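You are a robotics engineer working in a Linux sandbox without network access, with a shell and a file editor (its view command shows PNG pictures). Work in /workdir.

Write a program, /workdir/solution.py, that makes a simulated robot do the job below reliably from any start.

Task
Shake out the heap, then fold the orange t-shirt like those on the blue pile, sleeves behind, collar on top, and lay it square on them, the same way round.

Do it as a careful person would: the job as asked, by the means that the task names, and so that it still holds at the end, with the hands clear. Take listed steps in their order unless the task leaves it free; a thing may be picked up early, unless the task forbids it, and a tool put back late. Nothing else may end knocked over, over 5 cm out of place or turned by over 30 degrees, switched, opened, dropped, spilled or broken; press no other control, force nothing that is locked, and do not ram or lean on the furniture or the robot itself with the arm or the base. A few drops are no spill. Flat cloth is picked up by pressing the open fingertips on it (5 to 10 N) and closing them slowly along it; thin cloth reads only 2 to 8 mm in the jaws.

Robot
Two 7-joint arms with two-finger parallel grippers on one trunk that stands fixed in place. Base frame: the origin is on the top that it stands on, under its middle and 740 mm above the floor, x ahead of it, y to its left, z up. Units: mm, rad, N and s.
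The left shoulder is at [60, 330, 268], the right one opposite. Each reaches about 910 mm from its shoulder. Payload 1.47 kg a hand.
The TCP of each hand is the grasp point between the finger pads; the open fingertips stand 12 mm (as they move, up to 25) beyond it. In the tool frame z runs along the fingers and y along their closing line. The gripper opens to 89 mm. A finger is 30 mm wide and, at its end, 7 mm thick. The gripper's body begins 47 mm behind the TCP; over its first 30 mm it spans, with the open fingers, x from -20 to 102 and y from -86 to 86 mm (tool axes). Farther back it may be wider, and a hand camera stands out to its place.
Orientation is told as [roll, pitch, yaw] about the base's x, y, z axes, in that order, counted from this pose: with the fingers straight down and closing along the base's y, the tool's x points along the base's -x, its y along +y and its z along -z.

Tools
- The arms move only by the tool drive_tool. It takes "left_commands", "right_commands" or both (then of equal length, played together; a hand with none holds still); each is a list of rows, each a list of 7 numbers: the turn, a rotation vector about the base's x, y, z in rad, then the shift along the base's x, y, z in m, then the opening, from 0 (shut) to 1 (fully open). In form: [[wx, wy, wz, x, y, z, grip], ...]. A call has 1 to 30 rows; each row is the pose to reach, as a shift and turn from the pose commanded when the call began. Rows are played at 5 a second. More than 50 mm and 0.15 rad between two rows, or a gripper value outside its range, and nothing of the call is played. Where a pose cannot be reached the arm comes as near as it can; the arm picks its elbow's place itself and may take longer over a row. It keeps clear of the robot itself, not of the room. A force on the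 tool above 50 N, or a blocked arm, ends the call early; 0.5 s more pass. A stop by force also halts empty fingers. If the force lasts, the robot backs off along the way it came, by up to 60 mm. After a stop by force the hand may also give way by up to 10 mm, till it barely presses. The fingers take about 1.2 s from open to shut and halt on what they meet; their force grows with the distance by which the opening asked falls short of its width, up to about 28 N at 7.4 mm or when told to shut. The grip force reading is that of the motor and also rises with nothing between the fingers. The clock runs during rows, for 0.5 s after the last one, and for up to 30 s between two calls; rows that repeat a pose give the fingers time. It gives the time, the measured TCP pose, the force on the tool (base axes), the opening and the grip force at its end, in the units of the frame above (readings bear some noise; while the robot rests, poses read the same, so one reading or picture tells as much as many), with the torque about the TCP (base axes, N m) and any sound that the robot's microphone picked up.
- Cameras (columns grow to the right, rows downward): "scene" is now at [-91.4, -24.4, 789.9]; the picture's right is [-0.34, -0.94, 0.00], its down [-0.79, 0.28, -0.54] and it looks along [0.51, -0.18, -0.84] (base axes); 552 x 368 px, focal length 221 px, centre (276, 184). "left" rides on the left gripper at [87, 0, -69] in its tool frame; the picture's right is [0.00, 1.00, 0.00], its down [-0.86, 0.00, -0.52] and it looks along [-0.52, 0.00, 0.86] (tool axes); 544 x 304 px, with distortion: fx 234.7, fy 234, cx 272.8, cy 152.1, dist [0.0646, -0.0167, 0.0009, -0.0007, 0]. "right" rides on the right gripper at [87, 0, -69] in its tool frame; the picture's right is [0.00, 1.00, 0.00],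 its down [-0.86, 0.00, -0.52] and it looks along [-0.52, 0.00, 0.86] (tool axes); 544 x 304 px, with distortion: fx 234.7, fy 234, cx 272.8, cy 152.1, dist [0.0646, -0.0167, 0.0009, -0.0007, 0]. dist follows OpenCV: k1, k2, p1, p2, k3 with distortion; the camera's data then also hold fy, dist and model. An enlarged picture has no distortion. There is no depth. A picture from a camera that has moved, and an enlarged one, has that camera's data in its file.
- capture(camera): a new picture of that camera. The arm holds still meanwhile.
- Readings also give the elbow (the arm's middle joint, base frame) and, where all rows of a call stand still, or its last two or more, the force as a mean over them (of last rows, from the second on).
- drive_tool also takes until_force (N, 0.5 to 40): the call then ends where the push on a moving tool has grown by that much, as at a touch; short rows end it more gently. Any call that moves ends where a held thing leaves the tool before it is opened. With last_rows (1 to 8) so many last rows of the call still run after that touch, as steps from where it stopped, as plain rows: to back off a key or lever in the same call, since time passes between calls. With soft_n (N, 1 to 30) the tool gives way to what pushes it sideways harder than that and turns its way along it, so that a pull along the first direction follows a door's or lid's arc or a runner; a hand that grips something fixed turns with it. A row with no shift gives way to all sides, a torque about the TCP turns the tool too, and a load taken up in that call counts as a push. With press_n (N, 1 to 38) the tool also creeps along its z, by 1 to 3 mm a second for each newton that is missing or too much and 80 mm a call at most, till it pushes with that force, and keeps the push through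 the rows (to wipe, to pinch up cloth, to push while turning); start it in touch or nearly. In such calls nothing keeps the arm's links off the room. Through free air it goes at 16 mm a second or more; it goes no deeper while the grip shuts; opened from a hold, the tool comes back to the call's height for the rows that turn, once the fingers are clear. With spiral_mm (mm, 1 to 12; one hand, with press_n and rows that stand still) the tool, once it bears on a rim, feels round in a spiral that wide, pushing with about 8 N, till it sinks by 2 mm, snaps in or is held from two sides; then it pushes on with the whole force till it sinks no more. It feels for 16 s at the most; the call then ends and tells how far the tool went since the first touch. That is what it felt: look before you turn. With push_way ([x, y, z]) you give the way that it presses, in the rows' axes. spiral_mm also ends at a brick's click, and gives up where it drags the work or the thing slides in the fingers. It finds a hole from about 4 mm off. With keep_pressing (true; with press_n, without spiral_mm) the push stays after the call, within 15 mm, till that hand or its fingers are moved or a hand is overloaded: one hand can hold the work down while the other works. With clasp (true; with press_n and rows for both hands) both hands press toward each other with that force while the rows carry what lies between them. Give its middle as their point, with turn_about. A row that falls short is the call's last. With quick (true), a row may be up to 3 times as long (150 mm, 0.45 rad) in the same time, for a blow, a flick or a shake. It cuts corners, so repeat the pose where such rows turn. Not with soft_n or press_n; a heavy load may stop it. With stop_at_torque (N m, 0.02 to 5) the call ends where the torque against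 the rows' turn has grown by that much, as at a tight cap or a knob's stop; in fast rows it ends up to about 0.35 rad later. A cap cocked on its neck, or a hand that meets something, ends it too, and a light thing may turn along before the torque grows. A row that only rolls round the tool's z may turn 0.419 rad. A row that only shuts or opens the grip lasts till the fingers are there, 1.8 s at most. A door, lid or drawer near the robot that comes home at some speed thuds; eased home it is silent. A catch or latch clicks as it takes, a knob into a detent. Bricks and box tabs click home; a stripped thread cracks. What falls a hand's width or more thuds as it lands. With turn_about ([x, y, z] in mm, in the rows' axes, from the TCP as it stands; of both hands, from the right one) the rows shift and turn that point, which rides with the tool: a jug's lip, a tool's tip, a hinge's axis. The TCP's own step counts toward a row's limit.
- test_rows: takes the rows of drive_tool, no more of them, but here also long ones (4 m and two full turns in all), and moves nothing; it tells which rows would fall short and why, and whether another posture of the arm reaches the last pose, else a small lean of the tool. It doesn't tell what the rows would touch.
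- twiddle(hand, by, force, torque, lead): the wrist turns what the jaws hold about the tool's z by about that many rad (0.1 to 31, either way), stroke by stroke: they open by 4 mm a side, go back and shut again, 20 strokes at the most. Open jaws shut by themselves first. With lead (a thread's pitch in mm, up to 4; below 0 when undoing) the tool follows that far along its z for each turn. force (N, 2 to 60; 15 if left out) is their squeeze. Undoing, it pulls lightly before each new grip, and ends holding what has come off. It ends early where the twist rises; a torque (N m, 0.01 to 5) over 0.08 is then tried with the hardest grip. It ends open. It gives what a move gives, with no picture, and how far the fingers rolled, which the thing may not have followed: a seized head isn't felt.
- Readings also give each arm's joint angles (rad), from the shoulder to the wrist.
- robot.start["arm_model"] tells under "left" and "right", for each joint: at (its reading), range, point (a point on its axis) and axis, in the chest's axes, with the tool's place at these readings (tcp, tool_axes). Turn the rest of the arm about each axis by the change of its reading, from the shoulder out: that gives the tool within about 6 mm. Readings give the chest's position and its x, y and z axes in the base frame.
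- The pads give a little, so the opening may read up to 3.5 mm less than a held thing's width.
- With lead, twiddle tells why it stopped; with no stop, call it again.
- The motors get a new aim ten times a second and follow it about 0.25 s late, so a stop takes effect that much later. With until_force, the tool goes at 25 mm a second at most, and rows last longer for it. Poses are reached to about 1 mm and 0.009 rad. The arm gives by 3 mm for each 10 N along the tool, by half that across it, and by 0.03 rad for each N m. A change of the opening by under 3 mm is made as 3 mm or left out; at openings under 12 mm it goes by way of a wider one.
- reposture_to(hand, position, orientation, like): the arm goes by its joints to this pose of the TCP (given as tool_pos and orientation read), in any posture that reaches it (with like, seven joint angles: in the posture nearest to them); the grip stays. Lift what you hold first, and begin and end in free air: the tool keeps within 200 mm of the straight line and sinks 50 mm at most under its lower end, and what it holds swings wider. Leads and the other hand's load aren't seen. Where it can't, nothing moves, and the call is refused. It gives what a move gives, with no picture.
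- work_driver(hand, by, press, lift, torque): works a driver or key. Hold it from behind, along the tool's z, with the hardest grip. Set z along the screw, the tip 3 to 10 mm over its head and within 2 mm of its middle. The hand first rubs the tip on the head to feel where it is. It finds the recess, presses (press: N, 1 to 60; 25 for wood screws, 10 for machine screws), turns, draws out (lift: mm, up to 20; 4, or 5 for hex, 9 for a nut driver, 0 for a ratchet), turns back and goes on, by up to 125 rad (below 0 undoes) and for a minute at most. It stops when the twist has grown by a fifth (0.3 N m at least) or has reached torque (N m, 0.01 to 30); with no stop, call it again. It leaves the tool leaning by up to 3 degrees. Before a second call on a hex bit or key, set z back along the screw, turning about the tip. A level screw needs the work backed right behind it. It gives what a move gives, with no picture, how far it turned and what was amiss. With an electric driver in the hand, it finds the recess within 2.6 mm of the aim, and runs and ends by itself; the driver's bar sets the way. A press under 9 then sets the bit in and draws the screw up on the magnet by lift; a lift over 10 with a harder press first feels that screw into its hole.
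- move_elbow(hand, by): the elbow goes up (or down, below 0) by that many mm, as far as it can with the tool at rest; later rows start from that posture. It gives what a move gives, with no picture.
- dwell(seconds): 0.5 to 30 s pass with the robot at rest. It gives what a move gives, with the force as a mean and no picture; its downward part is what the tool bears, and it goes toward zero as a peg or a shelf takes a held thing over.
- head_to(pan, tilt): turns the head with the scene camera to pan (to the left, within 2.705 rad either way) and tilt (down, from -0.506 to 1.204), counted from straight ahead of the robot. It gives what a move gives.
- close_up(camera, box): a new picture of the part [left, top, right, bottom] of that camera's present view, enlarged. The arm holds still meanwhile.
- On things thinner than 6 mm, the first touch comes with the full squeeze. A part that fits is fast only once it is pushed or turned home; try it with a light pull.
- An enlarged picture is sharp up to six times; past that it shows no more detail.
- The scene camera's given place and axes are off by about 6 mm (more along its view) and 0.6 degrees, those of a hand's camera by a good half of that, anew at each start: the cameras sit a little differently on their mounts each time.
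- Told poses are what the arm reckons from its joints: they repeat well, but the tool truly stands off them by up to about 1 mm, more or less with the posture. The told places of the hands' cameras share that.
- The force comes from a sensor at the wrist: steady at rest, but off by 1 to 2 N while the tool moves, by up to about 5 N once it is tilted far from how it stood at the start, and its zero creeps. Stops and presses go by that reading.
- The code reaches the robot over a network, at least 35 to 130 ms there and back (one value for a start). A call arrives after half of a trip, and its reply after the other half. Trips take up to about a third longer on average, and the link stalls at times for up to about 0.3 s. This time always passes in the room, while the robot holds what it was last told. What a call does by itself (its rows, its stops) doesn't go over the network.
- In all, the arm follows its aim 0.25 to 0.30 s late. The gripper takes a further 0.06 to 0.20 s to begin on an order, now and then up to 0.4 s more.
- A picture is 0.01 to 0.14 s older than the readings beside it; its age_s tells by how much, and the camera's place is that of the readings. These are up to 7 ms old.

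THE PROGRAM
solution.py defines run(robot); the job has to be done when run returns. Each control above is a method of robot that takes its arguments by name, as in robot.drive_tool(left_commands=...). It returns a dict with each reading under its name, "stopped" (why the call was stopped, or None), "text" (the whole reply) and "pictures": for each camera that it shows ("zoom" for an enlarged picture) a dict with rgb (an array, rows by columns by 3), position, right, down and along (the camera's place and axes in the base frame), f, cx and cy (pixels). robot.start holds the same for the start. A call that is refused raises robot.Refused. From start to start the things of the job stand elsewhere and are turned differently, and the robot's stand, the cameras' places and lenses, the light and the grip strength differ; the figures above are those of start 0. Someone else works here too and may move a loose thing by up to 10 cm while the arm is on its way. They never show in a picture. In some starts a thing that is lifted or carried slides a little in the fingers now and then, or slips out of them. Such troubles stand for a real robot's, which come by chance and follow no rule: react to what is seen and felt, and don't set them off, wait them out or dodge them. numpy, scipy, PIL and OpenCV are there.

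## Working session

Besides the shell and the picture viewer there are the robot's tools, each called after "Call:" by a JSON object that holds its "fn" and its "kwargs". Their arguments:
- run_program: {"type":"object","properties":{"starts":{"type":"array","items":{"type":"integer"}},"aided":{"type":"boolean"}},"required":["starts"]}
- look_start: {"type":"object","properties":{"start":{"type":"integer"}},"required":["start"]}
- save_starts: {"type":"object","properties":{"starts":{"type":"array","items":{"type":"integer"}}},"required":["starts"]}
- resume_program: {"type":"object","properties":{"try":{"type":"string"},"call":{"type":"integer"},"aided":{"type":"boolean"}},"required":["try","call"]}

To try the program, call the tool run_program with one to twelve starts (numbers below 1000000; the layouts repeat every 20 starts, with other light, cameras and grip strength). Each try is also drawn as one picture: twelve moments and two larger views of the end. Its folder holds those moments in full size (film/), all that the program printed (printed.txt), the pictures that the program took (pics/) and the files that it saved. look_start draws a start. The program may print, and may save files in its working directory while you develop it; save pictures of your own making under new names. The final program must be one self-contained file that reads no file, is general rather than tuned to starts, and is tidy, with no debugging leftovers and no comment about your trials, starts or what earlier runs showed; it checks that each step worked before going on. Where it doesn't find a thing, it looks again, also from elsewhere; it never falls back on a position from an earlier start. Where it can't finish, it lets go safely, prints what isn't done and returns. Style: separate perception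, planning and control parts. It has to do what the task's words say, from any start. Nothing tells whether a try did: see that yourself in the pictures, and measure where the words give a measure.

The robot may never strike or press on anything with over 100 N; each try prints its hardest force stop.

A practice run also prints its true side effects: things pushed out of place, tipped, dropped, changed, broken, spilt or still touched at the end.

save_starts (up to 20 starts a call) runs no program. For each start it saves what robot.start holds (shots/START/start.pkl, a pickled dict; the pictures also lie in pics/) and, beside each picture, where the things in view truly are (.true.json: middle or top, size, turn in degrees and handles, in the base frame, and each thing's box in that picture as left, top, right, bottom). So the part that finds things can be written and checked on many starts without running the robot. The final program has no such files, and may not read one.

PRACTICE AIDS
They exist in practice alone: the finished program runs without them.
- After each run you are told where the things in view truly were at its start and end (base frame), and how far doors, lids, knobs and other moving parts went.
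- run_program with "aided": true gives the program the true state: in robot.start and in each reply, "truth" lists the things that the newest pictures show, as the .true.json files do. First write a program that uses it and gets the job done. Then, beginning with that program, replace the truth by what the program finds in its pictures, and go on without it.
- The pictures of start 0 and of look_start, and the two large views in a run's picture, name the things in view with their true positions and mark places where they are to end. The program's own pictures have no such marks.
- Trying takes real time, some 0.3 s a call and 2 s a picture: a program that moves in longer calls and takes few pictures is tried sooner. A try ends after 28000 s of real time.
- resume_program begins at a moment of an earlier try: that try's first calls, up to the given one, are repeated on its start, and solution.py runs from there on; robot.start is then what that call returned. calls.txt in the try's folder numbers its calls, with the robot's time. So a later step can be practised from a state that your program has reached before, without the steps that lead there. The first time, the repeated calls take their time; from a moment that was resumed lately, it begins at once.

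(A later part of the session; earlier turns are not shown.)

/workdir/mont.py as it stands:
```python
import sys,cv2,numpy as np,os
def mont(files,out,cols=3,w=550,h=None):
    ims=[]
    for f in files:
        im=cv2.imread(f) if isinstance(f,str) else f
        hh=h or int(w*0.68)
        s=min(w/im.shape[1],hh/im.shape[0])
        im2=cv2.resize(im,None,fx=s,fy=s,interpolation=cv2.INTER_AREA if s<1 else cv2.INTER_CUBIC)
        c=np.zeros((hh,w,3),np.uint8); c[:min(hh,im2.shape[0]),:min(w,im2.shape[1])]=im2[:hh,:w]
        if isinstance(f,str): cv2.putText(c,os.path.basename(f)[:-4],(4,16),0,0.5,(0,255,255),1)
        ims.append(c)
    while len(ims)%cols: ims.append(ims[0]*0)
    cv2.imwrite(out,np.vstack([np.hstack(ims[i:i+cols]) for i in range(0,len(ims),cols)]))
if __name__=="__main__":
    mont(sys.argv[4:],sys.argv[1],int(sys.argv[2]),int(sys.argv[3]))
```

```bash
cd /workdir; grep wall runs/005*/printed.txt | cut -c1-150; cat runs/005_start0/printed.txt; cat tmp/top.txt | head -26
```

```text
runs/005_start0/printed.txt:wall 18:20:42 /workdir/runs/005_start0 2 ['.link', 'solution.py', 'printed.txt', 'pics']
runs/005_start0/printed.txt:wall 18:21:11
runs/005_start1/printed.txt:wall 18:20:42 /workdir/runs/005_start1 2 ['.link', 'solution.py', 'printed.txt', 'pics']
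runs/005_start1/printed.txt:wall 18:20:50
runs/005_start10/printed.txt:wall 18:21:19 /workdir/runs/005_start10 2 ['.link', 'solution.py', 'printed.txt', 'pics']
runs/005_start10/printed.txt:wall 18:21:27
runs/005_start11/printed.txt:wall 18:21:20 /workdir/runs/005_start11 2 ['.link', 'solution.py', 'printed.txt', 'pics']
runs/005_start11/printed.txt:wall 18:21:27
runs/005_start2/printed.txt:wall 18:20:40 /workdir/runs/005_start2 2 ['.link', 'solution.py', 'printed.txt', 'pics']
runs/005_start2/printed.txt:wall 18:20:48
runs/005_start3/printed.txt:wall 18:20:42 /workdir/runs/005_start3 2 ['.link', 'solution.py', 'printed.txt', 'pics']
runs/005_start3/printed.txt:wall 18:20:50
runs/005_start4/printed.txt:wall 18:20:41 /workdir/runs/005_start4 2 ['.link', 'solution.py', 'printed.txt', 'pics']
runs/005_start4/printed.txt:wall 18:21:07
runs/005_start5/printed.txt:wall 18:21:20 /workdir/runs/005_start5 2 ['.link', 'solution.py', 'printed.txt', 'pics']
runs/005_start5/printed.txt:wall 18:21:27
runs/005_start6/printed.txt:wall 18:21:20 /workdir/runs/005_start6 2 ['.link', 'solution.py', 'printed.txt', 'pics']
runs/005_start6/printed.txt:wall 18:21:27
runs/005_start7/printed.txt:wall 18:21:21 /workdir/runs/005_start7 2 ['.link', 'solution.py', 'printed.txt', 'pics']
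runs/005_start7/printed.txt:wall 18:21:28
runs/005_start8/printed.txt:wall 18:21:17 /workdir/runs/005_start8 2 ['.link', 'solution.py', 'printed.txt', 'pics']
runs/005_start8/printed.txt:wall 18:21:25
runs/005_start9/printed.txt:wall 18:20:42 /workdir/runs/005_start9 2 ['.link', 'solution.py', 'printed.txt', 'pics']
runs/005_start9/printed.txt:wall 18:20:52
wall 18:20:42 /workdir/runs/005_start0 2 ['.link', 'solution.py', 'printed.txt', 'pics']
[1] drive_tool t=2.8 real=4.0 stop=None pics=[] | l [399.6, 300.3, 329.5] [0.002, -0.002, 1.501] F[-0.2, 0.0, -0.4] w88.8 | r [400.1, -249.4, 299.9] [-0.002, 0.003, 1.501] F[-0.1, 0.1, -0.2] w88.8
[2] drive_tool t=5.9 real=4.9 stop=None pics=[] | l [399.9, 299.6, 330.7] [0.0, 0.0, 2.904] F[-0.2, -0.2, -0.1] w88.8 | r [400.0, -301.1, 299.5] [0.0, -0.002, 3.105] F[-0.1, 0.0, 0.0] w88.8
right (200, -270, 25) right hand would fall short: row 10 (row 10: joint 2, 4 at its end (1 is at the shoulder); short by 29.0 mm and 0.0 rad; another posture of the arm reaches the last pose) ['stopped', 'right hand would fall short', 'pictures']
right (250, -330, 25) every row is in reach ['stopped', 'every row is in reach', 'pictures']
right (200, -150, 25) every row is in reach ['stopped', 'every row is in reach', 'pictures']
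right (150, -100, 25) every row is in reach ['stopped', 'every row is in reach', 'pictures']
right (150, 100, 25) every row is in reach ['stopped', 'every row is in reach', 'pictures']
right (550, 100, 25) every row is in reach ['stopped', 'every row is in reach', 'pictures']
right (400, 300, 65) right hand would fall short: row 9, 10 (row 9: the arm would meet the other arm; short by 59.0 mm and 0.0 rad; no clear posture reaches the last pose from here; it does with the tool turned by [0.524, -0.017, 0.0] rad about the base axes) ['stopped', 'right hand would fall short', 'pictures']
right (500, 300, 65) right hand would fall short: row 10 (row 10: the arm is stretched; short by 56.0 mm and 0.0 rad; no clear posture reaches the last pose from here; it does with the tool turned by [0.524, -0.017, 0.0] rad about the base axes) ['stopped', 'right hand would fall short', 'pictures']
right (400, 400, 65) right hand would fall short: row 7, 8, 9, 10 (row 7: the arm would meet the other arm; short by 14.0 mm and 0.0 rad; no clear posture reaches the last pose from here) ['stopped', 'right hand would fall short', 'pictures']
right (280, 400, 65) right hand would fall short: row 10 (row 10: the arm is stretched; short by 49.0 mm and 0.0 rad; no clear posture reaches the last pose from here; it does with the tool turned by [0.524, -0.017, 0.0] rad about the base axes) ['stopped', 'right hand would fall short', 'pictures']
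left (280, -330, 25) every row is in reach ['stopped', 'every row is in reach', 'pictures']
left (500, -200, 25) every row is in reach ['stopped', 'every row is in reach', 'pictures']
right (400, -50, 550) every row is in reach ['stopped', 'every row is in reach', 'pictures']
right (400, -50, 600) right hand would fall short: row 9, 10 (row 9: the arm is stretched; short by 3.0 mm and 0.0 rad; no clear posture reaches the last pose from here; it does with the tool turned by [0.524, -0.017, 0.0] rad about the base axes) ['stopped', 'right hand would fall short', 'pictures']
right (400, -200, 620) right hand would fall short: row 10 (row 10: the arm is stretched; short by 18.0 mm and 0.0 rad; no clear posture reaches the last pose from here; it does with the tool turned by [0.349, -0.384, 0.0] rad about the base axes) ['stopped', 'right hand would fall short', 'pictures']
right (300, -200, 660) right hand would fall short: row 10 (row 10: the arm is stretched; short by 25.0 mm and 0.0 rad; no clear posture reaches the last pose from here; it does with the tool turned by [0.349, -0.384, 0.0] rad about the base axes) ['stopped', 'right hand would fall short', 'pictures']
wall 18:21:11
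top - 18:20:19 up 19 min,  0 users,  load average: 0.04, 0.01, 0.00
Tasks: 78 total, 1 running, 77 sleep, 0 d-sleep, 0 stopped, 0 zombie
%Cpu(s):  0.0 us,  0.0 sy,  0.0 ni,100.0 id,  0.0 wa,  0.0 hi,  0.0 si,  0.0 st 
MiB Mem :   3984.7 total,   3769.6 free,    258.1 used,    157.0 buff/cache     
MiB Swap:      0.0 total,      0.0 free,      0.0 used.   3726.6 avail Mem 

  PID USER      PR  NI    VIRT    RES    SHR S  %CPU  %MEM     TIME+ COMMAND
    1 root      10 -10   64636  12768  10128 S   0.0   0.3   0:03.44 process_a+
    2 root      20   0       0      0      0 S   0.0   0.0   0:00.00 kthreadd
    3 root      20   0       0      0      0 S   0.0   0.0   0:00.00 pool_work+
    4 root       0 -20       0      0      0 I   0.0   0.0   0:00.00 kworker/R+
    5 root       0 -20       0      0      0 I   0.0   0.0   0:00.00 kworker/R+
top - 18:20:34 up 20 min,  0 users,  load average: 0.03, 0.01, 0.00
Tasks: 78 total, 1 running, 77 sleep, 0 d-sleep, 0 stopped, 0 zombie
%Cpu(s):  0.0 us,  2.4 sy,  0.0 ni, 97.6 id,  0.0 wa,  0.0 hi,  0.0 si,  0.0 st 
MiB Mem :   3984.7 total,   3795.2 free,    244.5 used,    132.9 buff/cache     
MiB Swap:      0.0 total,      0.0 free,      0.0 used.   3740.3 avail Mem 

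  PID USER      PR  NI    VIRT    RES    SHR S  %CPU  %MEM     TIME+ COMMAND
    1 root      10 -10   64636  12768  10128 S   0.0   0.3   0:03.46 process_a+
    2 root      20   0       0      0      0 S   0.0   0.0   0:00.00 kthreadd
    3 root      20   0       0      0      0 S   0.0   0.0   0:00.00 pool_work+
    4 root       0 -20       0      0      0 I   0.0   0.0   0:00.00 kworker/R+
    5 root       0 -20       0      0      0 I   0.0   0.0   0:00.00 kworker/R+
top - 18:20:49 up 20 min,  0 users,  load average: 0.02, 0.01, 0.00
Tasks: 100 total, 1 running, 99 sleep, 0 d-sleep, 0 stopped, 0 zombie
```

```bash
cd /workdir; cat > lib1.py <<'EOF'
import time, pickle, os, json
import numpy as np, cv2
from scipy.spatial.transform import Rotation as Rot
PI=np.pi
HANDS=("left","right")
SH={"left":np.array([60.,330.]),"right":np.array([60.,-330.])}
LOG=open("log.txt","a")
def log(*a):
    print(*a,file=LOG,flush=True)
def variant():
    import re
    return int(re.findall(r"start(\d+)",os.getcwd())[0])
def unit(v): v=np.asarray(v,float); return v/max(1e-9,np.linalg.norm(v))
def perp(v): return np.array([-v[1],v[0]])
def ang(v): return float(np.arctan2(v[1],v[0]))
def dirv(a): return np.array([np.cos(a),np.sin(a)])
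def wrap(a): return (a+PI)%(2*PI)-PI
def ext(w): return 12+np.sqrt(55**2-(35.465-(88.8-w)/2)**2)-42.04
# state vector: x y z yaw leanx leany opening ; lean = direction the fingers swing to, times angle
def rot_of(s): return Rot.from_rotvec([s[5],-s[4],0])*Rot.from_euler("z",s[3])
def azim(h,p): return ang(np.asarray(p[:2])-SH[h])
class Ctl:
    def __init__(s,robot):
        s.r=robot; s.last=robot.start; s.n=0; s.st={}
        for h in HANDS:
            w=robot.start[h+"_width"]
            s.st[h]=np.zeros(7); s.st[h][6]=0. if w<15 else w
            j7=robot.start[h+"_joint angles"][6]
            s.st[h][3]=azim(h,robot.start[h+"_tool_pos"])+PI+(j7 if h=="left" else -j7)
        s.sync()
    def sync(s):
        for h in HANDS:
            R=Rot.from_euler("xyz",s.last[h+"_orientation"]); f=R.apply([0,0,-1.])
            a=np.arctan2(np.hypot(f[0],f[1]),-f[2]); lean=unit(f[:2])*a
            yaw=(Rot.from_rotvec([lean[1],-lean[0],0]).inv()*R).as_rotvec()[2]
            o=s.st[h]
            s.st[h]=np.array([*s.last[h+"_tool_pos"],o[3]+wrap(yaw-o[3]),*lean,o[6]])
    def pos(s,h): return s.st[h][:3].copy()
    def width(s,h): return s.last[h+"_width"]
    def force(s,h): return np.array(s.last[h+"_ft_force"])
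    def call(s,name,**k):
        t=time.time()
        r=getattr(s.r,name)(**k)
        s.n+=1
        if "left_tool_pos" in r: s.last=r; s.sync()
        f=lambda v:" ".join(f"{x:.0f}" for x in v)
        g=lambda v:" ".join(f"{x:.1f}" for x in v)
        log(f"[{s.n}] {name} t={r.get('time')} real={time.time()-t:.0f}",r.get('stopped') or "",
            *[f"|{h[0]} {f(s.st[h][:3])} y{s.st[h][3]:.2f} F {g(r[h+'_ft_force'])} w{r[h+'_width']}" for h in HANDS if h+'_tool_pos' in r],
            *[f"{k}:{r[k]}" for k in r if "sound" in k or "short" in k])
        return r
    def truth(s):
        for t in s.last.get("truth") or []:
            if t["name"].startswith("orange"): return t
    def tlog(s,tag):
        t=s.truth()
        if t: log("  TRUTH",tag,np.array(t["own_corners"]).astype(int).tolist(),"neck",t.get("neck"),"open",t["lies_open"],{k:v for k,v in t.items() if k not in("name","centre","corners","own_corners","neck","lies_open")})
    def path(s,step=48.,turn=0.145,hold=0,**kw):
        way={h:kw.pop(h) for h in HANDS if h in kw}
        way={h:([w] if isinstance(w,dict) else w) for h,w in way.items()}
        if kw.get("quick") and turn==0.145: turn=0.36
        if kw.get("quick") and step==48: step=110
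        cur={h:s.st[h].copy() for h in way}; poses={h:[] for h in way}
        for i in range(max(len(w) for w in way.values())):
            tgt={}; n=1
            for h,w in way.items():
                d=w[i] if i<len(w) else {}
                t=cur[h].copy()
                if "p" in d: t[:len(d["p"])]=d["p"]
                if "z" in d: t[2]=d["z"]
                if "d" in d: t[:3]+=d["d"]
                if "yaw" in d: t[3]=d["yaw"]
                if "lean" in d: t[4:6]=d["lean"]
                if "w" in d: t[6]=d["w"]
                tgt[h]=t; e=t-cur[h]
                n=max(n,d.get("n",1),int(np.ceil(np.linalg.norm(e[:3])/step)),int(np.ceil((np.linalg.norm(e[3:6])*1.0+0.25*min(abs(e[3]),np.linalg.norm(e[4:6])))/turn)))
            for h in way: poses[h]+=[cur[h]+(tgt[h]-cur[h])*k/n for k in range(1,n+1)]
            cur=tgt
        for h in way: poses[h]+=[poses[h][-1]]*hold
        return s.play(poses,**kw)
    def play(s,poses,**kw):
        N=len(next(iter(poses.values())))
        base={h:s.st[h].copy() for h in poses}
        for a in range(0,N,30):
            cmd={}
            for h,ps in poses.items():
                b=base[h]; ri=rot_of(b).inv(); rows=[]; prev=np.zeros(3)
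                for p in ps[a:a+30]:
                    rv=(rot_of(p)*ri).as_rotvec(); m=np.linalg.norm(rv)
                    if m>1e-6:
                        alt=rv*(1-2*PI/m)
                        if np.linalg.norm(alt-prev)<np.linalg.norm(rv-prev): rv=alt
                    prev=rv
                    rows.append([*map(float,rv),*map(float,(p[:3]-b[:3])/1000),float(np.clip(p[6]/88.8,0,1))])
                cmd[h+"_commands"]=rows
                base[h]=ps[a:a+30][-1].copy(); s.st[h]=base[h].copy()
            r=s.call("drive_tool",**cmd,**kw)
            for h in poses:
                e=np.linalg.norm(s.st[h][:3]-base[h][:3])
                if e>8 and "press_n" not in kw and not r["stopped"]: log("  SHORT",h,round(e),base[h].round(1),s.last[h+"_joint angles"])
            if r["stopped"]: break
        return r
    def snap(s,cam): return s.call("capture",camera=cam)["pictures"][cam]
    def zoom(s,cam,box): return s.call("close_up",camera=cam,box=[int(b) for b in box])["pictures"]["zoom"]
    def head(s,pan,tilt):
        s.call("head_to",pan=pan,tilt=tilt); s.scene=s.snap("scene")
    def view(s,pts): return s.zoom("scene",box_of(s.scene,pts))
def project(pic,P):
    d=np.asarray(P,float)-pic["position"]
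    z=np.maximum(d@pic["along"],1e-3); x=d@pic["right"]/z; y=d@pic["down"]/z
    if pic.get("dist") is not None:
        k1,k2,p1,p2,k3=pic["dist"]; r2=np.minimum(x*x+y*y,2.5); a=1+k1*r2+k2*r2**2+k3*r2**3
        x,y=x*a+2*p1*x*y+p2*(r2+2*x*x), y*a+p1*(r2+2*y*y)+2*p2*x*y
    return np.stack([pic["cx"]+pic["f"]*x,pic["cy"]+pic.get("fy",pic["f"])*y],-1)
def box_of(pic,pts):
    uv=project(pic,pts); h,w=pic["rgb"].shape[:2]
    return [max(0,uv[:,0].min()),max(0,uv[:,1].min()),min(w,uv[:,0].max()),min(h,uv[:,1].max())]
X1,Y1,RES=640.,340.,2.
GX,GY=np.meshgrid(np.arange(X1,40,-RES),np.arange(Y1,-440,-RES),indexing="ij")
AREA=[(120,-400,0),(610,-400,0),(120,250,0),(610,250,0)]
def topview(pic,z=5.):
    uv=project(pic,np.stack([GX,GY,GX*0+z],-1)).astype(np.float32)-0.5
    return cv2.remap(pic["rgb"],uv[...,0],uv[...,1],cv2.INTER_LINEAR)
def to_xy(cr): cr=np.asarray(cr,float); return np.stack([X1-cr[...,1]*RES,Y1-cr[...,0]*RES],-1)
def to_px(p): p=np.asarray(p,float); return np.stack([(Y1-p[...,1])/RES,(X1-p[...,0])/RES],-1)
def shirt_mask(T):
    f=cv2.GaussianBlur(T.astype(np.float32),(0,0),0.7)+4
    u=np.log(f[...,0]/f[...,1]); ok=(T.sum(-1)>15)&(GX<585)&(GY>-390)
    tab=ok&(u>0.05)&(u<0.36)&(f[...,1]>60)
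    u0=np.median(u[tab])
    m=((u>u0+0.17)&(GX<625)&(GY>-412)).astype(np.uint8)
    m=cv2.morphologyEx(m,cv2.MORPH_OPEN,np.ones((2,2),np.uint8))
    n,lab,stt,_=cv2.connectedComponentsWithStats(m)
    if n<2: return m
    return (lab==1+np.argmax(stt[1:,4])).astype(np.uint8)
def outline(m):
    cs,_=cv2.findContours(m,cv2.RETR_EXTERNAL,cv2.CHAIN_APPROX_NONE)
    return to_xy(max(cs,key=len)[:,0,:])
def tip_dir(m,p,r=45):
    sel=(m>0)&((GX-p[0])**2+(GY-p[1])**2<r*r)
    return unit(p-np.array([GX[sel].mean(),GY[sel].mean()])),sel.sum()*RES*RES/(PI*r*r)
def tips(m,r=45):
    C=outline(m); k=cv2.getStructuringElement(cv2.MORPH_ELLIPSE,(int(2*r/RES)|1,)*2).astype(np.float32)
    fill=cv2.filter2D(m.astype(np.float32),-1,k/k.sum()); px=to_px(C).round().astype(int); v=fill[px[:,1],px[:,0]]
    out=[]
    for i in np.argsort(v):
        if v[i]>0.42: break
        if all(np.linalg.norm(C[i]-o[0])>45 for o in out): out.append((C[i],tip_dir(m,C[i])[0],v[i]))
    return out
def yaw_for(h,p,close,pref=None):
    """yaw that closes along `close`, nearest to pref"""
    nat=azim(h,p)+PI; pref=nat if pref is None else pref
    y=ang(close)-PI/2
    c=[y+k*PI for k in range(-3,5) if abs(y+k*PI-nat)<2.75]
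    return min(c,key=lambda a:abs(a-pref))
def dbg(name,T,pts=(),m=None):
    im=T.copy()
    if m is not None:
        cs,_=cv2.findContours(m,cv2.RETR_EXTERNAL,cv2.CHAIN_APPROX_NONE); cv2.drawContours(im,cs,-1,(0,255,0),1)
    for p in pts: cv2.circle(im,tuple(to_px(p[:2]).round().astype(int).tolist()),3,(0,255,255),-1)
    cv2.imwrite(name+".png",im[...,::-1])
def pinch(c,spec,w=55,press=7,look=True,nclose=7):
    """spec: hand -> (xy, yaw)"""
    c.path(quick=True,**{h:[dict(p=(*p,110),yaw=y,lean=(0,0),w=w)] for h,(p,y) in spec.items()})
    if look:
        for h in spec: c.snap(h)
    c.path(**{h:[dict(z=ext(w)+12),dict(z=ext(w)+4)] for h in spec})
    c.path(press_n=press,**{h:[dict(n=3),dict(w=0,n=nclose),dict(n=2)] for h in spec})
def shake(c,hands,amp=70,n=3,axis=(0,0,1)):
    a=np.array(axis,float)*amp
    c.path(quick=True,step=149,**{h:[dict(d=-a),dict(d=a)]*n for h in hands})
PARK={"left":dict(p=(380,480,300),yaw=2.8,lean=(0,0)),"right":dict(p=(380,-480,300),yaw=2.8,lean=(0,0))}
EOF
cat lib1.py > solution.py; cat >> solution.py <<'EOF'
def look(c,tag,pts=()):
    T=topview(c.view(AREA)); m=shirt_mask(T); c.tlog(tag); dbg(f"d{c.n:03d}_{tag}",T,pts,m); return T,m
def hangview(c):
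    c.view([(380,-350,650),(380,300,650),(380,-350,0),(380,300,0)])
def run(robot):
    c=Ctl(robot); v=variant()
    c.path(quick=True,left=PARK["left"],right=PARK["right"])
    c.head(0.0,0.9)
    T,m=look(c,"heap")
    tp=tips(m); log(tp)
    p,d,_=tp[(v//20)%len(tp)]
    g=p-22*d
    pinch(c,{"right":(g,yaw_for("right",g,perp(d),3.9))})
    c.path(right=[dict(z=120),dict(p=(330,-20,640),lean=(0.35,0.5),yaw=3.9)])
    c.tlog("lift1")
    shake(c,["right"],amp=110); hangview(c); c.tlog("hang1")
    c.path(right=[dict(p=(240,90,600),lean=(0.2,0.55)),dict(p=(470,-310,130),lean=(0,0),yaw=3.0)])
    c.path(right=[dict(z=40),dict(w=50,n=3),dict(p=(450,-400,200))])
    c.path(quick=True,right=PARK["right"])
    T,m=look(c,"lay1")
    C=outline(m); p=C[np.argmax(np.linalg.norm(C-[470,-310],axis=1))]; d,_=tip_dir(m,p); g=p-22*d
    pinch(c,{"right":(g,yaw_for("right",g,perp(d),3.9))})
    c.path(right=[dict(z=120),dict(p=(330,-20,660),lean=(0.35,0.5),yaw=3.9)])
    shake(c,["right"],amp=110); hangview(c); c.tlog("hang2")
    c.path(right=[dict(p=(240,90,620),lean=(0.2,0.55)),dict(p=(470,-310,200),lean=(0,0),yaw=3.0)])
    T,m=look(c,"lay2")
    C=outline(m); p=C[np.argmax(C@unit([-230,400]))]; d,_=tip_dir(m,p); g=p-22*d
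    pinch(c,{"left":(g,yaw_for("left",g,perp(d),2.4))})
    c.path(left=[dict(z=200),dict(p=(400,170,480),yaw=PI)],right=[dict(z=300),dict(p=(400,-270,480),yaw=PI)])
    c.path(until_force=4,left=[dict(p=(400,290,480))],right=[dict(p=(400,-370,480))])
    log("span",c.pos("left")-c.pos("right")); c.tlog("stretch")
    c.path(left=dict(d=(0,-15,0)),right=dict(d=(0,15,0)))
    shake(c,HANDS,amp=100,n=2); hangview(c); c.tlog("hang3")
    c.path(left=[dict(d=(-130,0,-80)),dict(d=(230,0,-330))],right=[dict(d=(-130,0,-80)),dict(d=(230,0,-330))])
    c.path(left=[dict(w=50,n=3),dict(z=200)],right=[dict(w=50,n=3),dict(z=200)])
    c.path(quick=True,left=PARK["left"],right=PARK["right"])
    look(c,"lay3")
    c.call("dwell",seconds=1); c.call("dwell",seconds=1)
EOF
```

```text
(no output)
```

Call:
{"fn": "run_program", "kwargs": {"starts": [0,24,46,5,25,48], "aided": true}}

```text
start 0: the program ran to its end; ended at 86 s after 39 calls; force stops 0; side effects: none; picture: runs/006_start0/film.png
truly, at the start (base frame, mm): orange t-shirt middle [392.0, -119.0, 32.0], its own corners (two of the hem, then the upper outer ends) [[471.0, -115.0, 1.0], [399.0, -124.0, 1.0], [343.0, -21.0, 1.0], [447.0, -196.0, 1.0]], the middle of its top edge [308.0, -97.0, 5.0], 20% lying open
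truly, at the end (base frame, mm): orange t-shirt middle [491.0, -13.0, 16.0], its own corners (two of the hem, then the upper outer ends) [[519.0, -275.0, 13.0], [531.0, -38.0, 2.0], [409.0, 102.0, 4.0], [457.0, 1.0, 1.0]], the middle of its top edge [497.0, 165.0, 44.0], 30% lying open; folded blue t-shirt middle [375.0, 380.0, 31.0], turned 124.0 degrees; folded blue t-shirt middle [371.0, 375.0, 10.0], turned 121.0 degrees; yellow dish towel middle [180.0, 691.0, 29.0], its own corners [[67.0, 745.0, 6.0], [165.0, 699.0, 1.0], [259.0, 643.0, 1.0], [150.0, 630.0, 1.0]], 16% lying open

start 24: the program ran to its end; ended at 86 s after 39 calls; force stops 0; side effects: none; picture: runs/006_start24/film.png
truly, at the start (base frame, mm): orange t-shirt middle [392.0, -119.0, 32.0], its own corners (two of the hem, then the upper outer ends) [[471.0, -115.0, 1.0], [399.0, -124.0, 1.0], [343.0, -21.0, 1.0], [447.0, -196.0, 1.0]], the middle of its top edge [308.0, -97.0, 5.0], 20% lying open
truly, at the end (base frame, mm): orange t-shirt middle [512.0, -28.0, 12.0], its own corners (two of the hem, then the upper outer ends) [[506.0, -145.0, 1.0], [495.0, -234.0, 19.0], [441.0, -110.0, 1.0], [510.0, 199.0, 4.0]], the middle of its top edge [509.0, 117.0, 2.0], 35% lying open; folded blue t-shirt middle [394.0, 373.0, 31.0], turned 120.0 degrees; folded blue t-shirt middle [388.0, 369.0, 10.0], turned 118.0 degrees; yellow dish towel middle [180.0, 691.0, 29.0], its own corners [[67.0, 745.0, 6.0], [165.0, 699.0, 1.0], [259.0, 643.0, 1.0], [150.0, 630.0, 1.0]], 16% lying open

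start 46: the program ran to its end; ended at 86 s after 39 calls; force stops 0; side effects: none; picture: runs/006_start46/film.png
truly, at the start (base frame, mm): orange t-shirt middle [392.0, -119.0, 32.0], its own corners (two of the hem, then the upper outer ends) [[471.0, -115.0, 1.0], [399.0, -124.0, 1.0], [343.0, -21.0, 1.0], [447.0, -196.0, 1.0]], the middle of its top edge [308.0, -97.0, 5.0], 20% lying open
truly, at the end (base frame, mm): orange t-shirt middle [470.0, -69.0, 10.0], its own corners (two of the hem, then the upper outer ends) [[271.0, -187.0, 3.0], [311.0, 103.0, 6.0], [507.0, 145.0, 7.0], [499.0, -251.0, 17.0]], the middle of its top edge [476.0, -109.0, 6.0], 62% lying open; folded blue t-shirt middle [446.0, 333.0, 31.0], turned 90.0 degrees; folded blue t-shirt middle [436.0, 330.0, 10.0], turned 88.0 degrees; yellow dish towel middle [181.0, 691.0, 29.0], its own corners [[67.0, 745.0, 6.0], [165.0, 699.0, 1.0], [259.0, 643.0, 1.0], [150.0, 630.0, 1.0]], 16% lying open

start 5: the program ran to its end; ended at 83 s after 39 calls; force stops 0; side effects: none; picture: runs/006_start5/film.png
truly, at the start (base frame, mm): orange t-shirt middle [398.0, -101.0, 32.0], its own corners (two of the hem, then the upper outer ends) [[319.0, -105.0, 1.0], [391.0, -96.0, 1.0], [447.0, -199.0, 1.0], [343.0, -24.0, 1.0]], the middle of its top edge [482.0, -123.0, 5.0], 20% lying open
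truly, at the end (base frame, mm): orange t-shirt middle [514.0, 0.0, 11.0], its own corners (two of the hem, then the upper outer ends) [[511.0, -261.0, 7.0], [394.0, -147.0, 2.0], [433.0, 172.0, 12.0], [423.0, 10.0, 1.0]], the middle of its top edge [551.0, 184.0, 28.0], 45% lying open; folded blue t-shirt middle [361.0, 370.0, 31.0], turned 75.0 degrees; folded blue t-shirt middle [351.0, 370.0, 10.0], turned 73.0 degrees; yellow dish towel middle [180.0, 691.0, 29.0], its own corners [[67.0, 745.0, 6.0], [165.0, 699.0, 1.0], [259.0, 643.0, 1.0], [150.0, 630.0, 1.0]], 16% lying open

start 25: the program ran to its end; ended at 90 s after 39 calls; force stops 0; side effects: none; picture: runs/006_start25/film.png
truly, at the start (base frame, mm): orange t-shirt middle [398.0, -101.0, 32.0], its own corners (two of the hem, then the upper outer ends) [[319.0, -105.0, 1.0], [391.0, -96.0, 1.0], [447.0, -199.0, 1.0], [343.0, -24.0, 1.0]], the middle of its top edge [482.0, -123.0, 5.0], 20% lying open
truly, at the end (base frame, mm): orange t-shirt middle [462.0, -53.0, 10.0], its own corners (two of the hem, then the upper outer ends) [[483.0, -312.0, 4.0], [428.0, -98.0, 2.0], [525.0, 202.0, 19.0], [327.0, -170.0, 1.0]], the middle of its top edge [430.0, 62.0, 2.0], 44% lying open; folded blue t-shirt middle [361.0, 370.0, 31.0], turned 75.0 degrees; folded blue t-shirt middle [351.0, 370.0, 10.0], turned 73.0 degrees; yellow dish towel middle [180.0, 691.0, 29.0], its own corners [[67.0, 745.0, 6.0], [165.0, 699.0, 1.0], [259.0, 643.0, 1.0], [150.0, 630.0, 1.0]], 16% lying open

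start 48: the program ran to its end; ended at 76 s after 39 calls; force stops 0; side effects: none; picture: runs/006_start48/film.png
truly, at the start (base frame, mm): orange t-shirt middle [392.0, -119.0, 32.0], its own corners (two of the hem, then the upper outer ends) [[471.0, -115.0, 1.0], [399.0, -124.0, 1.0], [343.0, -21.0, 1.0], [447.0, -196.0, 1.0]], the middle of its top edge [308.0, -97.0, 5.0], 20% lying open
truly, at the end (base frame, mm): orange t-shirt middle [507.0, -46.0, 16.0], its own corners (two of the hem, then the upper outer ends) [[469.0, 165.0, 4.0], [406.0, 51.0, 2.0], [483.0, -81.0, 16.0], [415.0, -34.0, 1.0]], the middle of its top edge [491.0, -233.0, 16.0], 33% lying open; folded blue t-shirt middle [355.0, 379.0, 31.0], turned 88.0 degrees; folded blue t-shirt middle [345.0, 378.0, 10.0], turned 85.0 degrees; yellow dish towel middle [180.0, 691.0, 29.0], its own corners [[67.0, 745.0, 6.0], [165.0, 699.0, 1.0], [259.0, 643.0, 1.0], [150.0, 630.0, 1.0]], 16% lying open
```

```bash
cd /workdir; cat runs/006_start0/log.txt | cut -c1-220
```

```text
[1] drive_tool t=3.0 real=4  |l 381 479 299 y2.80 F -0.1 0.0 -0.3 w88.8 |r 380 -480 300 y2.80 F 0.1 0.1 -0.1 w88.8
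[2] head_to t=4.4 real=1  |l 381 479 300 y2.80 F -0.2 -0.2 -0.3 w88.8 |r 380 -480 300 y2.80 F 0.2 0.1 0.1 w88.8
[3] capture t=None real=1 
[4] close_up t=None real=1 
  TRUTH heap [[471, -115, 1], [399, -124, 1], [343, -21, 1], [447, -196, 1]] neck [308.0, -97.0, 5.0] open 0.2 {'top_z': 111.0}
[(array([348., -10.]), array([-0.10658145,  0.99430398]), np.float32(0.29660475)), (array([ 466., -222.]), array([ 0.4460192 , -0.89502339]), np.float32(0.31774503)), (array([412., -24.]), array([0.27524908, 0.96137295])
[5] drive_tool t=6.7 real=5  |l 381 479 300 y2.80 F 0.0 0.0 -0.3 w88.8 |r 349 -31 110 y4.82 F -0.2 -0.1 0.1 w55.2
[6] capture t=None real=1 
[7] drive_tool t=8.1 real=7  |l 381 479 300 y2.80 F -0.1 0.2 -0.5 w88.8 |r 350 -31 27 y4.82 F -0.5 -0.2 3.5 w55.5
[8] drive_tool t=17.3 real=107  |l 381 479 300 y2.80 F -0.3 0.0 -0.4 w88.8 |r 351 -30 28 y4.82 F 1.2 0.8 6.2 w7.2
[9] drive_tool t=20.6 real=46  |l 381 479 300 y2.80 F 0.0 0.0 -0.4 w88.8 |r 330 -22 636 y3.90 F -0.1 0.0 -1.2 w6.8
  TRUTH lift1 [[263, 40, 160], [260, -68, 315], [340, -11, 628], [359, -71, 174]] neck [280.0, -105.0, 413.0] open 0.12 {'top_z': 641.0}
[10] drive_tool t=22.8 real=22  |l 381 479 300 y2.80 F 0.0 0.0 -0.2 w88.8 |r 329 -22 637 y3.90 F -0.4 -0.3 -1.2 w6.8
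[11] close_up t=None real=3 
  TRUTH hang1 [[263, 30, 153], [260, 32, 313], [339, -11, 629], [349, -41, 164]] neck [381.0, -100.0, 403.0] open 0.1 {'top_z': 642.0}
[12] drive_tool t=27.9 real=57  |l 381 479 300 y2.80 F 0.0 -0.2 -0.4 w88.8 |r 470 -309 130 y3.00 F -0.3 0.1 -0.1 w6.8
[13] drive_tool t=32.0 real=33  |l 381 479 300 y2.80 F -0.1 0.2 -0.1 w88.8 |r 450 -401 199 y3.00 F 0.0 0.0 -0.1 w49.6
[14] drive_tool t=33.0 real=1  |l 381 479 300 y2.80 F -0.1 0.0 0.0 w88.8 |r 379 -480 300 y2.80 F -0.3 0.0 0.0 w49.6
[15] close_up t=None real=2 
  TRUTH lay1 [[291, 36, 2], [272, -70, 50], [487, -323, 9], [316, -62, 1]] neck [343.0, -222.0, 2.0] open 0.25 {'top_z': 70.0}
[16] drive_tool t=35.6 real=4  |l 381 479 300 y2.80 F 0.1 -0.1 -0.3 w88.8 |r 299 14 110 y4.85 F 0.1 -0.2 0.1 w56.0
[17] capture t=None real=1 
[18] drive_tool t=37.1 real=7  |l 381 479 300 y2.80 F 0.1 -0.1 -0.4 w88.8 |r 299 14 25 y4.86 F 0.1 -0.1 -0.2 w56.0
[19] drive_tool t=41.8 real=41  |l 381 479 300 y2.80 F 0.0 0.0 -0.2 w88.8 |r 302 16 26 y4.86 F 1.6 0.6 6.8 w4.4
[20] drive_tool t=45.4 real=43  |l 381 479 300 y2.80 F 0.1 -0.2 -0.2 w88.8 |r 328 -22 656 y3.90 F -0.3 -0.8 -1.2 w4.4
[21] drive_tool t=47.9 real=20  |l 381 479 300 y2.80 F -0.1 0.0 -0.1 w88.8 |r 328 -22 656 y3.90 F -0.5 -0.3 -1.0 w4.4
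[22] close_up t=None real=3 
  TRUTH hang2 [[350, 0, 646], [332, 41, 411], [289, -110, 206], [334, 26, 322]] neck [262.0, 6.0, 234.0] open 0.11 {'top_z': 666.0}
[23] drive_tool t=52.9 real=53  |l 381 479 300 y2.80 F 0.0 0.1 -0.2 w88.8 |r 469 -311 200 y3.00 F -0.3 0.1 -0.3 w4.4
[24] close_up t=None real=2 
  TRUTH lay2 [[489, -315, 175], [406, -176, 23], [269, -173, 7], [455, -180, 1]] neck [237.0, -102.0, 21.0] open 0.25 {'top_z': 205.0}
[25] drive_tool t=55.7 real=24  |l 265 -116 111 y1.92 F -0.1 -0.2 -0.2 w54.8 |r 469 -310 200 y3.00 F -0.2 0.2 -0.2 w4.4
[26] capture t=None real=2 
[27] drive_tool t=57.1 real=13  |l 266 -117 28 y1.92 F -0.7 0.3 3.2 w54.8 |r 469 -310 200 y3.00 F -0.2 0.3 -0.1 w4.4
[28] drive_tool t=66.6 real=132  |l 267 -118 30 y1.92 F 0.7 1.0 7.0 w8.8 |r 469 -310 200 y3.00 F -0.2 0.3 -0.1 w4.4
[29] drive_tool t=70.4 real=48  |l 395 165 478 y3.11 F -2.3 -15.6 -0.1 w9.2 |r 399 -262 481 y3.14 F 2.1 16.0 -0.5 w6.4
[30] drive_tool t=71.8 real=19 stopped in row 1 (left hand): the force on the tool changed by as much as was asked; the commanded pose now lies on the row's line, as far along as the tool got |l 394 168 478 y3.10 F -0.9 
span [ -4.3 431.7  -2.8]
  TRUTH stretch [[419, -266, 456], [432, -48, 397], [383, 92, 301], [419, 5, 334]] neck [375.0, 168.0, 455.0] open 0.18 {'top_z': 486.0}
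[31] drive_tool t=72.6 real=14  |l 395 155 479 y3.11 F -0.2 -2.3 -0.5 w3.2 |r 400 -251 481 y3.14 F 0.1 2.4 -0.1 w4.4
[32] drive_tool t=74.1 real=21  |l 395 155 478 y3.10 F -0.2 -2.4 -0.2 w3.2 |r 400 -252 480 y3.14 F -0.1 2.8 -0.1 w4.4
[33] close_up t=None real=2 
  TRUTH hang3 [[420, -254, 455], [437, -33, 403], [391, 104, 289], [432, 6, 323]] neck [376.0, 155.0, 455.0] open 0.18 {'top_z': 485.0}
[34] drive_tool t=77.5 real=41  |l 496 154 68 y3.10 F -0.7 -2.4 0.1 w3.2 |r 500 -252 70 y3.14 F 0.2 2.2 -0.1 w4.4
[35] drive_tool t=80.7 real=25  |l 496 156 198 y3.10 F -0.1 -0.2 0.0 w50.4 |r 500 -253 199 y3.15 F -0.2 -0.1 0.1 w50.0
[36] drive_tool t=83.0 real=3  |l 380 479 301 y2.80 F 0.0 -0.3 -0.3 w50.4 |r 380 -480 300 y2.79 F -0.2 0.1 -0.2 w50.0
[37] close_up t=None real=1 
  TRUTH lay3 [[519, -275, 13], [531, -38, 2], [409, 102, 4], [457, 1, 1]] neck [497.0, 165.0, 44.0] open 0.3 {'top_z': 55.0}
[38] dwell t=84.7 real=2  |l 380 479 301 y2.80 F -0.1 -0.1 -0.1 w50.4 |r 380 -480 300 y2.79 F 0.1 0.1 0.1 w50.0
[39] dwell t=86.3 real=2  |l 380 479 301 y2.80 F 0.0 -0.1 -0.3 w50.4 |r 380 -480 300 y2.79 F -0.1 0.2 0.1 w50.0
```

```bash
cd /workdir; for s in 0 24 46 5 25 48; do echo == $s; grep -E "TRUTH (hang|lay)|span" runs/006_start$s/log.txt | cut -c1-130; done; ls runs/006_start0/pics | grep png | tr '\n' ' '
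python3 - <<'EOF'
from mont import mont
import glob
fs=[]
for s in [0,24,46,5,25,48]:
    z=sorted(glob.glob(f'runs/006_start{s}/pics/*zoom.png'))
    fs+=z[1:7]
mont(fs,'tmp/m.png',6,330,220)
EOF
```

```text
== 0
  TRUTH hang1 [[263, 30, 153], [260, 32, 313], [339, -11, 629], [349, -41, 164]] neck [381.0, -100.0, 403.0] open 0.1 {'top_z': 64
  TRUTH lay1 [[291, 36, 2], [272, -70, 50], [487, -323, 9], [316, -62, 1]] neck [343.0, -222.0, 2.0] open 0.25 {'top_z': 70.0}
  TRUTH hang2 [[350, 0, 646], [332, 41, 411], [289, -110, 206], [334, 26, 322]] neck [262.0, 6.0, 234.0] open 0.11 {'top_z': 666.0
  TRUTH lay2 [[489, -315, 175], [406, -176, 23], [269, -173, 7], [455, -180, 1]] neck [237.0, -102.0, 21.0] open 0.25 {'top_z': 20
span [ -4.3 431.7  -2.8]
  TRUTH hang3 [[420, -254, 455], [437, -33, 403], [391, 104, 289], [432, 6, 323]] neck [376.0, 155.0, 455.0] open 0.18 {'top_z': 4
  TRUTH lay3 [[519, -275, 13], [531, -38, 2], [409, 102, 4], [457, 1, 1]] neck [497.0, 165.0, 44.0] open 0.3 {'top_z': 55.0}
== 24
  TRUTH hang1 [[395, 41, 369], [303, -30, 203], [344, -4, 214], [340, -8, 630]] neck [391.0, 57.0, 418.0] open 0.12 {'top_z': 639.
  TRUTH lay1 [[408, -108, 6], [309, -91, 2], [361, -73, 1], [484, -302, 32]] neck [456.0, -142.0, 6.0] open 0.3 {'top_z': 49.0}
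  TRUTH hang2 [[328, 69, 588], [355, -13, 624], [309, 13, 592], [414, 7, 304]] neck [331.0, 70.0, 512.0] open 0.1 {'top_z': 663.0}
  TRUTH lay2 [[495, -226, 69], [472, -325, 148], [440, -285, 119], [444, -153, 5]] neck [525.0, -220.0, 28.0] open 0.19 {'top_z': 
span [ -1.5 449.6  -5.4]
  TRUTH hang3 [[476, -159, 347], [399, -226, 451], [472, -104, 214], [399, 168, 463]] neck [447.0, 114.0, 354.0] open 0.25 {'top_z
  TRUTH lay3 [[506, -145, 1], [495, -234, 19], [441, -110, 1], [510, 199, 4]] neck [509.0, 117.0, 2.0] open 0.35 {'top_z': 40.0}
== 46
  TRUTH hang1 [[334, 13, 455], [325, -5, 518], [353, 9, 597], [351, -83, 236]] neck [336.0, 23.0, 399.0] open 0.11 {'top_z': 635.0
  TRUTH lay1 [[414, -258, 3], [427, -303, 15], [498, -300, 15], [318, -126, 1]] neck [403.0, -183.0, 2.0] open 0.27 {'top_z': 70.0
  TRUTH hang2 [[378, 24, 311], [391, -28, 201], [323, 43, 303], [329, -1, 614]] neck [289.0, 30.0, 553.0] open 0.13 {'top_z': 670.
  TRUTH lay2 [[426, -106, 24], [396, -117, 2], [372, -98, 17], [466, -293, 151]] neck [463.0, -235.0, 92.0] open 0.26 {'top_z': 20
span [ -3.6 420.6  -4.4]
  TRUTH hang3 [[440, -192, 122], [431, 102, 154], [379, 153, 474], [399, -248, 419]] neck [380.0, -95.0, 464.0] open 0.17 {'top_z'
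  TRUTH lay3 [[271, -187, 3], [311, 103, 6], [507, 145, 7], [499, -251, 17]] neck [476.0, -109.0, 6.0] open 0.62 {'top_z': 47.0}
== 5
  TRUTH hang1 [[241, -56, 211], [374, -66, 371], [371, -2, 557], [336, 12, 297]] neck [352.0, -1.0, 550.0] open 0.1 {'top_z': 637.
  TRUTH lay1 [[197, -82, 2], [386, -236, 2], [471, -372, 1], [382, -114, 8]] neck [438.0, -323.0, 2.0] open 0.31 {'top_z': 67.0}
  TRUTH hang2 [[325, -21, 630], [311, -17, 405], [403, 5, 194], [293, -22, 361]] neck [371.0, 48.0, 247.0] open 0.1 {'top_z': 670.
  TRUTH lay2 [[451, -306, 180], [421, -261, 2], [417, -67, 1], [370, -214, 1]] neck [374.0, -35.0, 16.0] open 0.27 {'top_z': 203.0
span [ -1.  440.5  -2.6]
  TRUTH hang3 [[381, -255, 459], [422, -140, 241], [409, 156, 285], [384, 11, 327]] neck [390.0, 162.0, 442.0] open 0.17 {'top_z':
  TRUTH lay3 [[511, -261, 7], [394, -147, 2], [433, 172, 12], [423, 10, 1]] neck [551.0, 184.0, 28.0] open 0.45 {'top_z': 44.0}
== 25
  TRUTH hang1 [[257, -1, 207], [315, -112, 369], [363, -7, 548], [359, 15, 395]] neck [338.0, -9.0, 615.0] open 0.1 {'top_z': 638.
  TRUTH lay1 [[233, -21, 2], [308, -224, 2], [459, -365, 1], [412, -186, 1]] neck [471.0, -320.0, 11.0] open 0.31 {'top_z': 63.0}
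  TRUTH hang2 [[345, -3, 646], [366, 25, 391], [266, -86, 164], [371, -2, 306]] neck [281.0, -55.0, 214.0] open 0.1 {'top_z': 663.
  TRUTH lay2 [[481, -312, 175], [423, -161, 26], [273, -98, 1], [397, -135, 4]] neck [284.0, -123.0, 10.0] open 0.21 {'top_z': 202
span [ -1.6 521.4  -0.8]
  TRUTH hang3 [[412, -292, 457], [417, -96, 303], [410, 202, 465], [389, -174, 178]] neck [417.0, 71.0, 258.0] open 0.13 {'top_z':
  TRUTH lay3 [[483, -312, 4], [428, -98, 2], [525, 202, 19], [327, -170, 1]] neck [430.0, 62.0, 2.0] open 0.44 {'top_z': 35.0}
== 48
  TRUTH hang1 [[340, 4, 493], [330, -17, 540], [357, -61, 274], [352, -94, 257]] neck [282.0, 1.0, 250.0] open 0.1 {'top_z': 637.0
  TRUTH lay1 [[460, -320, 6], [429, -315, 15], [345, -136, 1], [336, -156, 1]] neck [278.0, -47.0, 12.0] open 0.31 {'top_z': 59.0}
  TRUTH hang2 [[359, 4, 275], [373, 77, 321], [318, 65, 529], [336, -5, 488]] neck [331.0, -13.0, 633.0] open 0.09 {'top_z': 671.0
  TRUTH lay2 [[403, -101, 16], [486, -121, 2], [511, -247, 45], [439, -298, 24]] neck [465.0, -308.0, 177.0] open 0.2 {'top_z': 19
span [ -1.3 450.9  -4.2]
  TRUTH hang3 [[371, 160, 471], [464, 46, 252], [397, -104, 413], [386, -49, 306]] neck [394.0, -258.0, 454.0] open 0.2 {'top_z': 
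  TRUTH lay3 [[469, 165, 4], [406, 51, 2], [483, -81, 16], [415, -34, 1]] neck [491.0, -233.0, 16.0] open 0.33 {'top_z': 50.0}
000_left.png 000_right.png 000_scene.png 003_scene.png 004_zoom.png 006_right.png 013_zoom.png 019_zoom.png 021_right.png 028_zoom.png 030_zoom.png 033_left.png 042_zoom.png 048_zoom.png 
```

View /workdir/tmp/m.png

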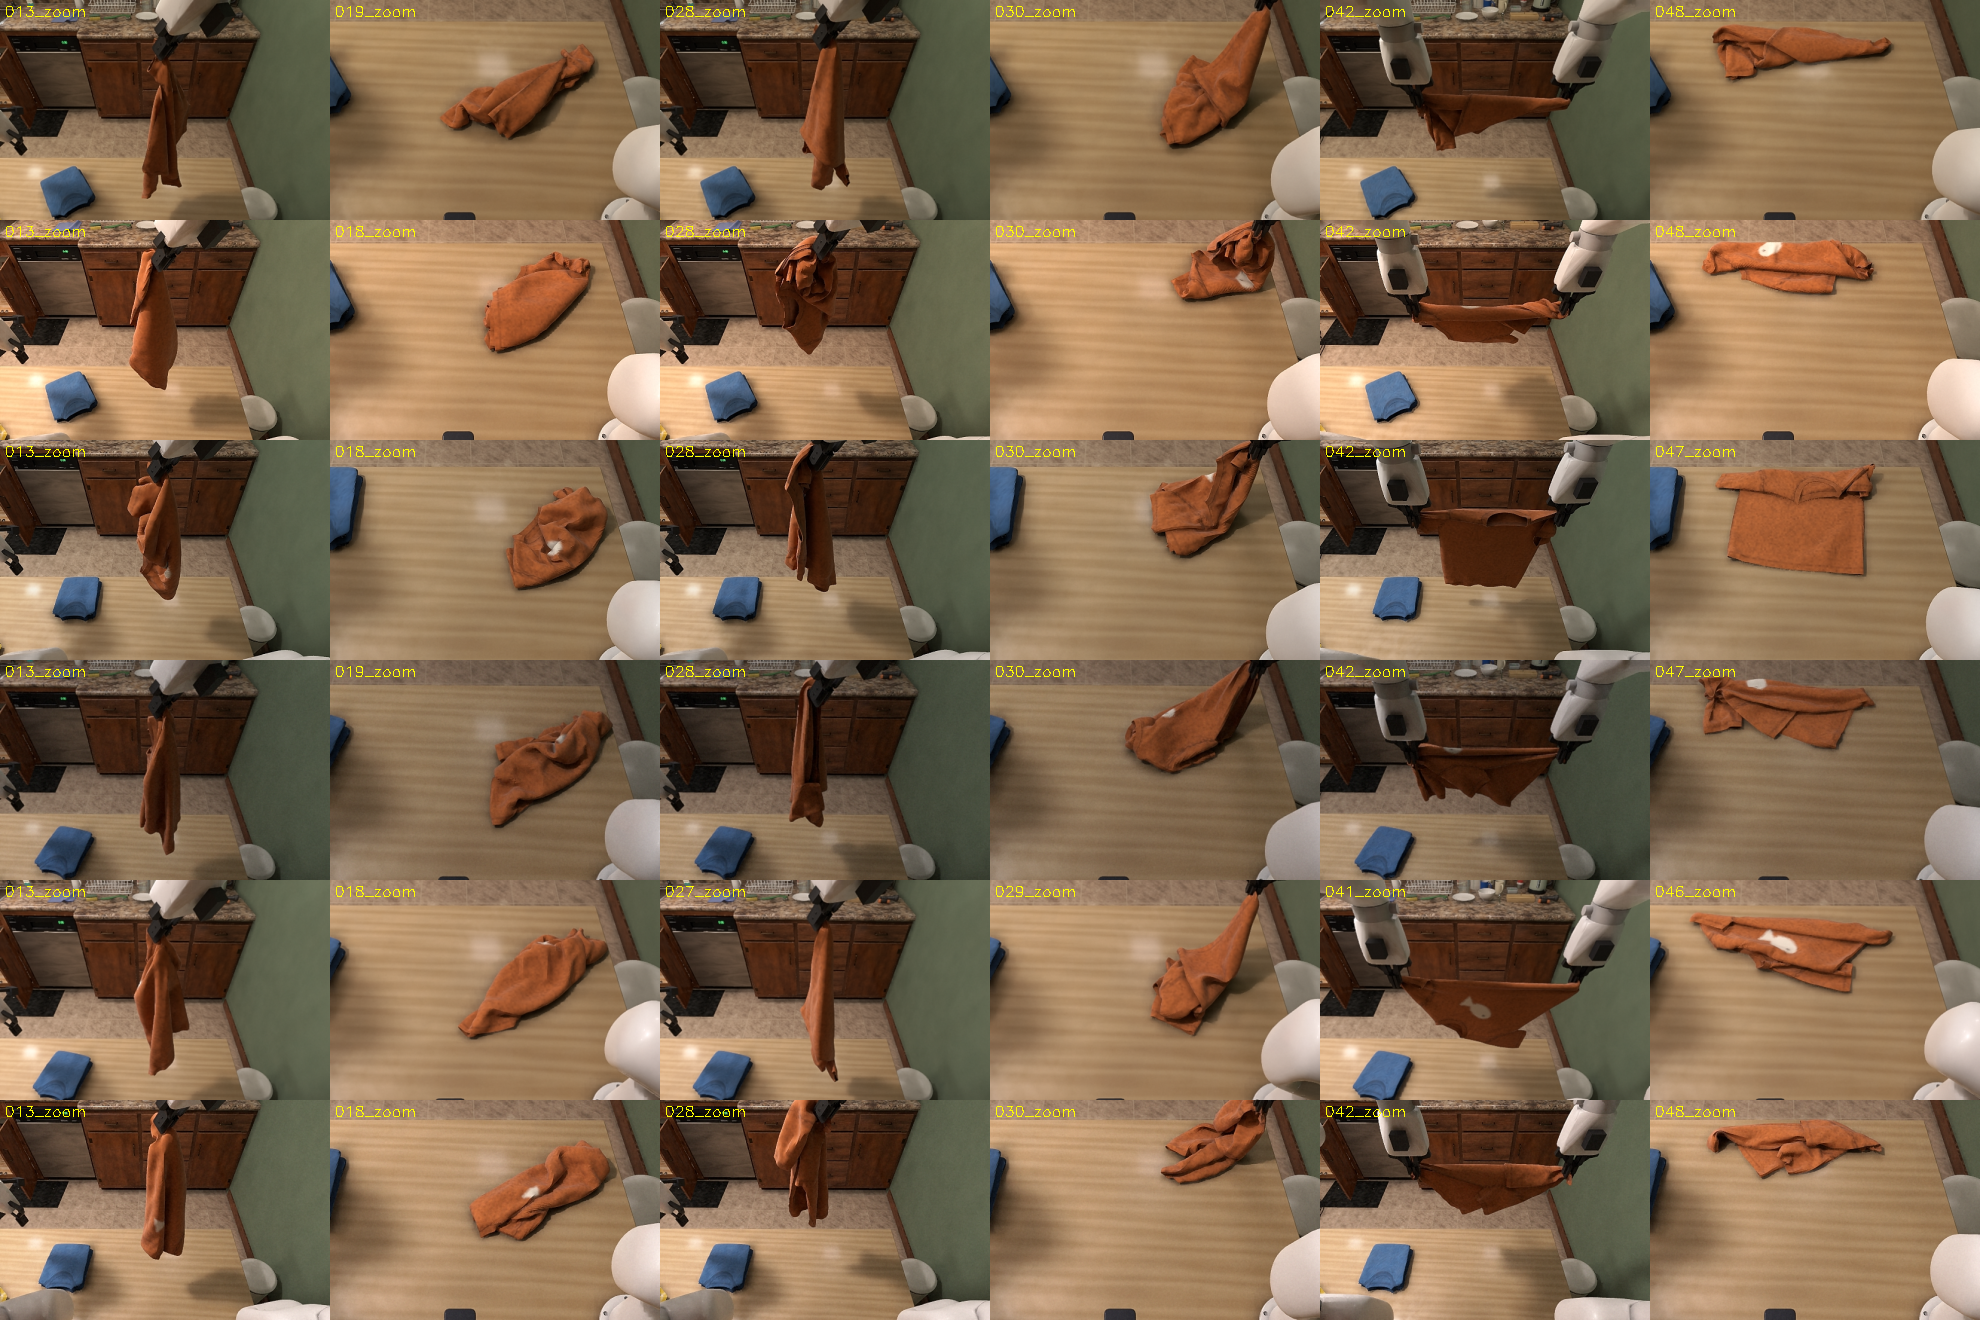

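```bash
cd /workdir; python3 - <<'EOF'
from mont import mont
import glob
fs=['runs/006_start46/pics/047_zoom.png','runs/006_start5/pics/047_zoom.png','runs/006_start25/pics/046_zoom.png','runs/006_start25/pics/041_zoom.png']
import cv2
ims=[cv2.imread(f) for f in fs]
ims=[ims[0][20:230,90:420],ims[1][10:220,60:390],ims[2][20:230,50:420],ims[3][90:330,100:460]]
ims+=[sorted(glob.glob('runs/006_start25/pics/*right.png'))[2],sorted(glob.glob('runs/006_start25/pics/*left.png'))[1]]
mont(ims,'tmp/m.png',2,800,500)
EOF
```

```text
(no output)
```

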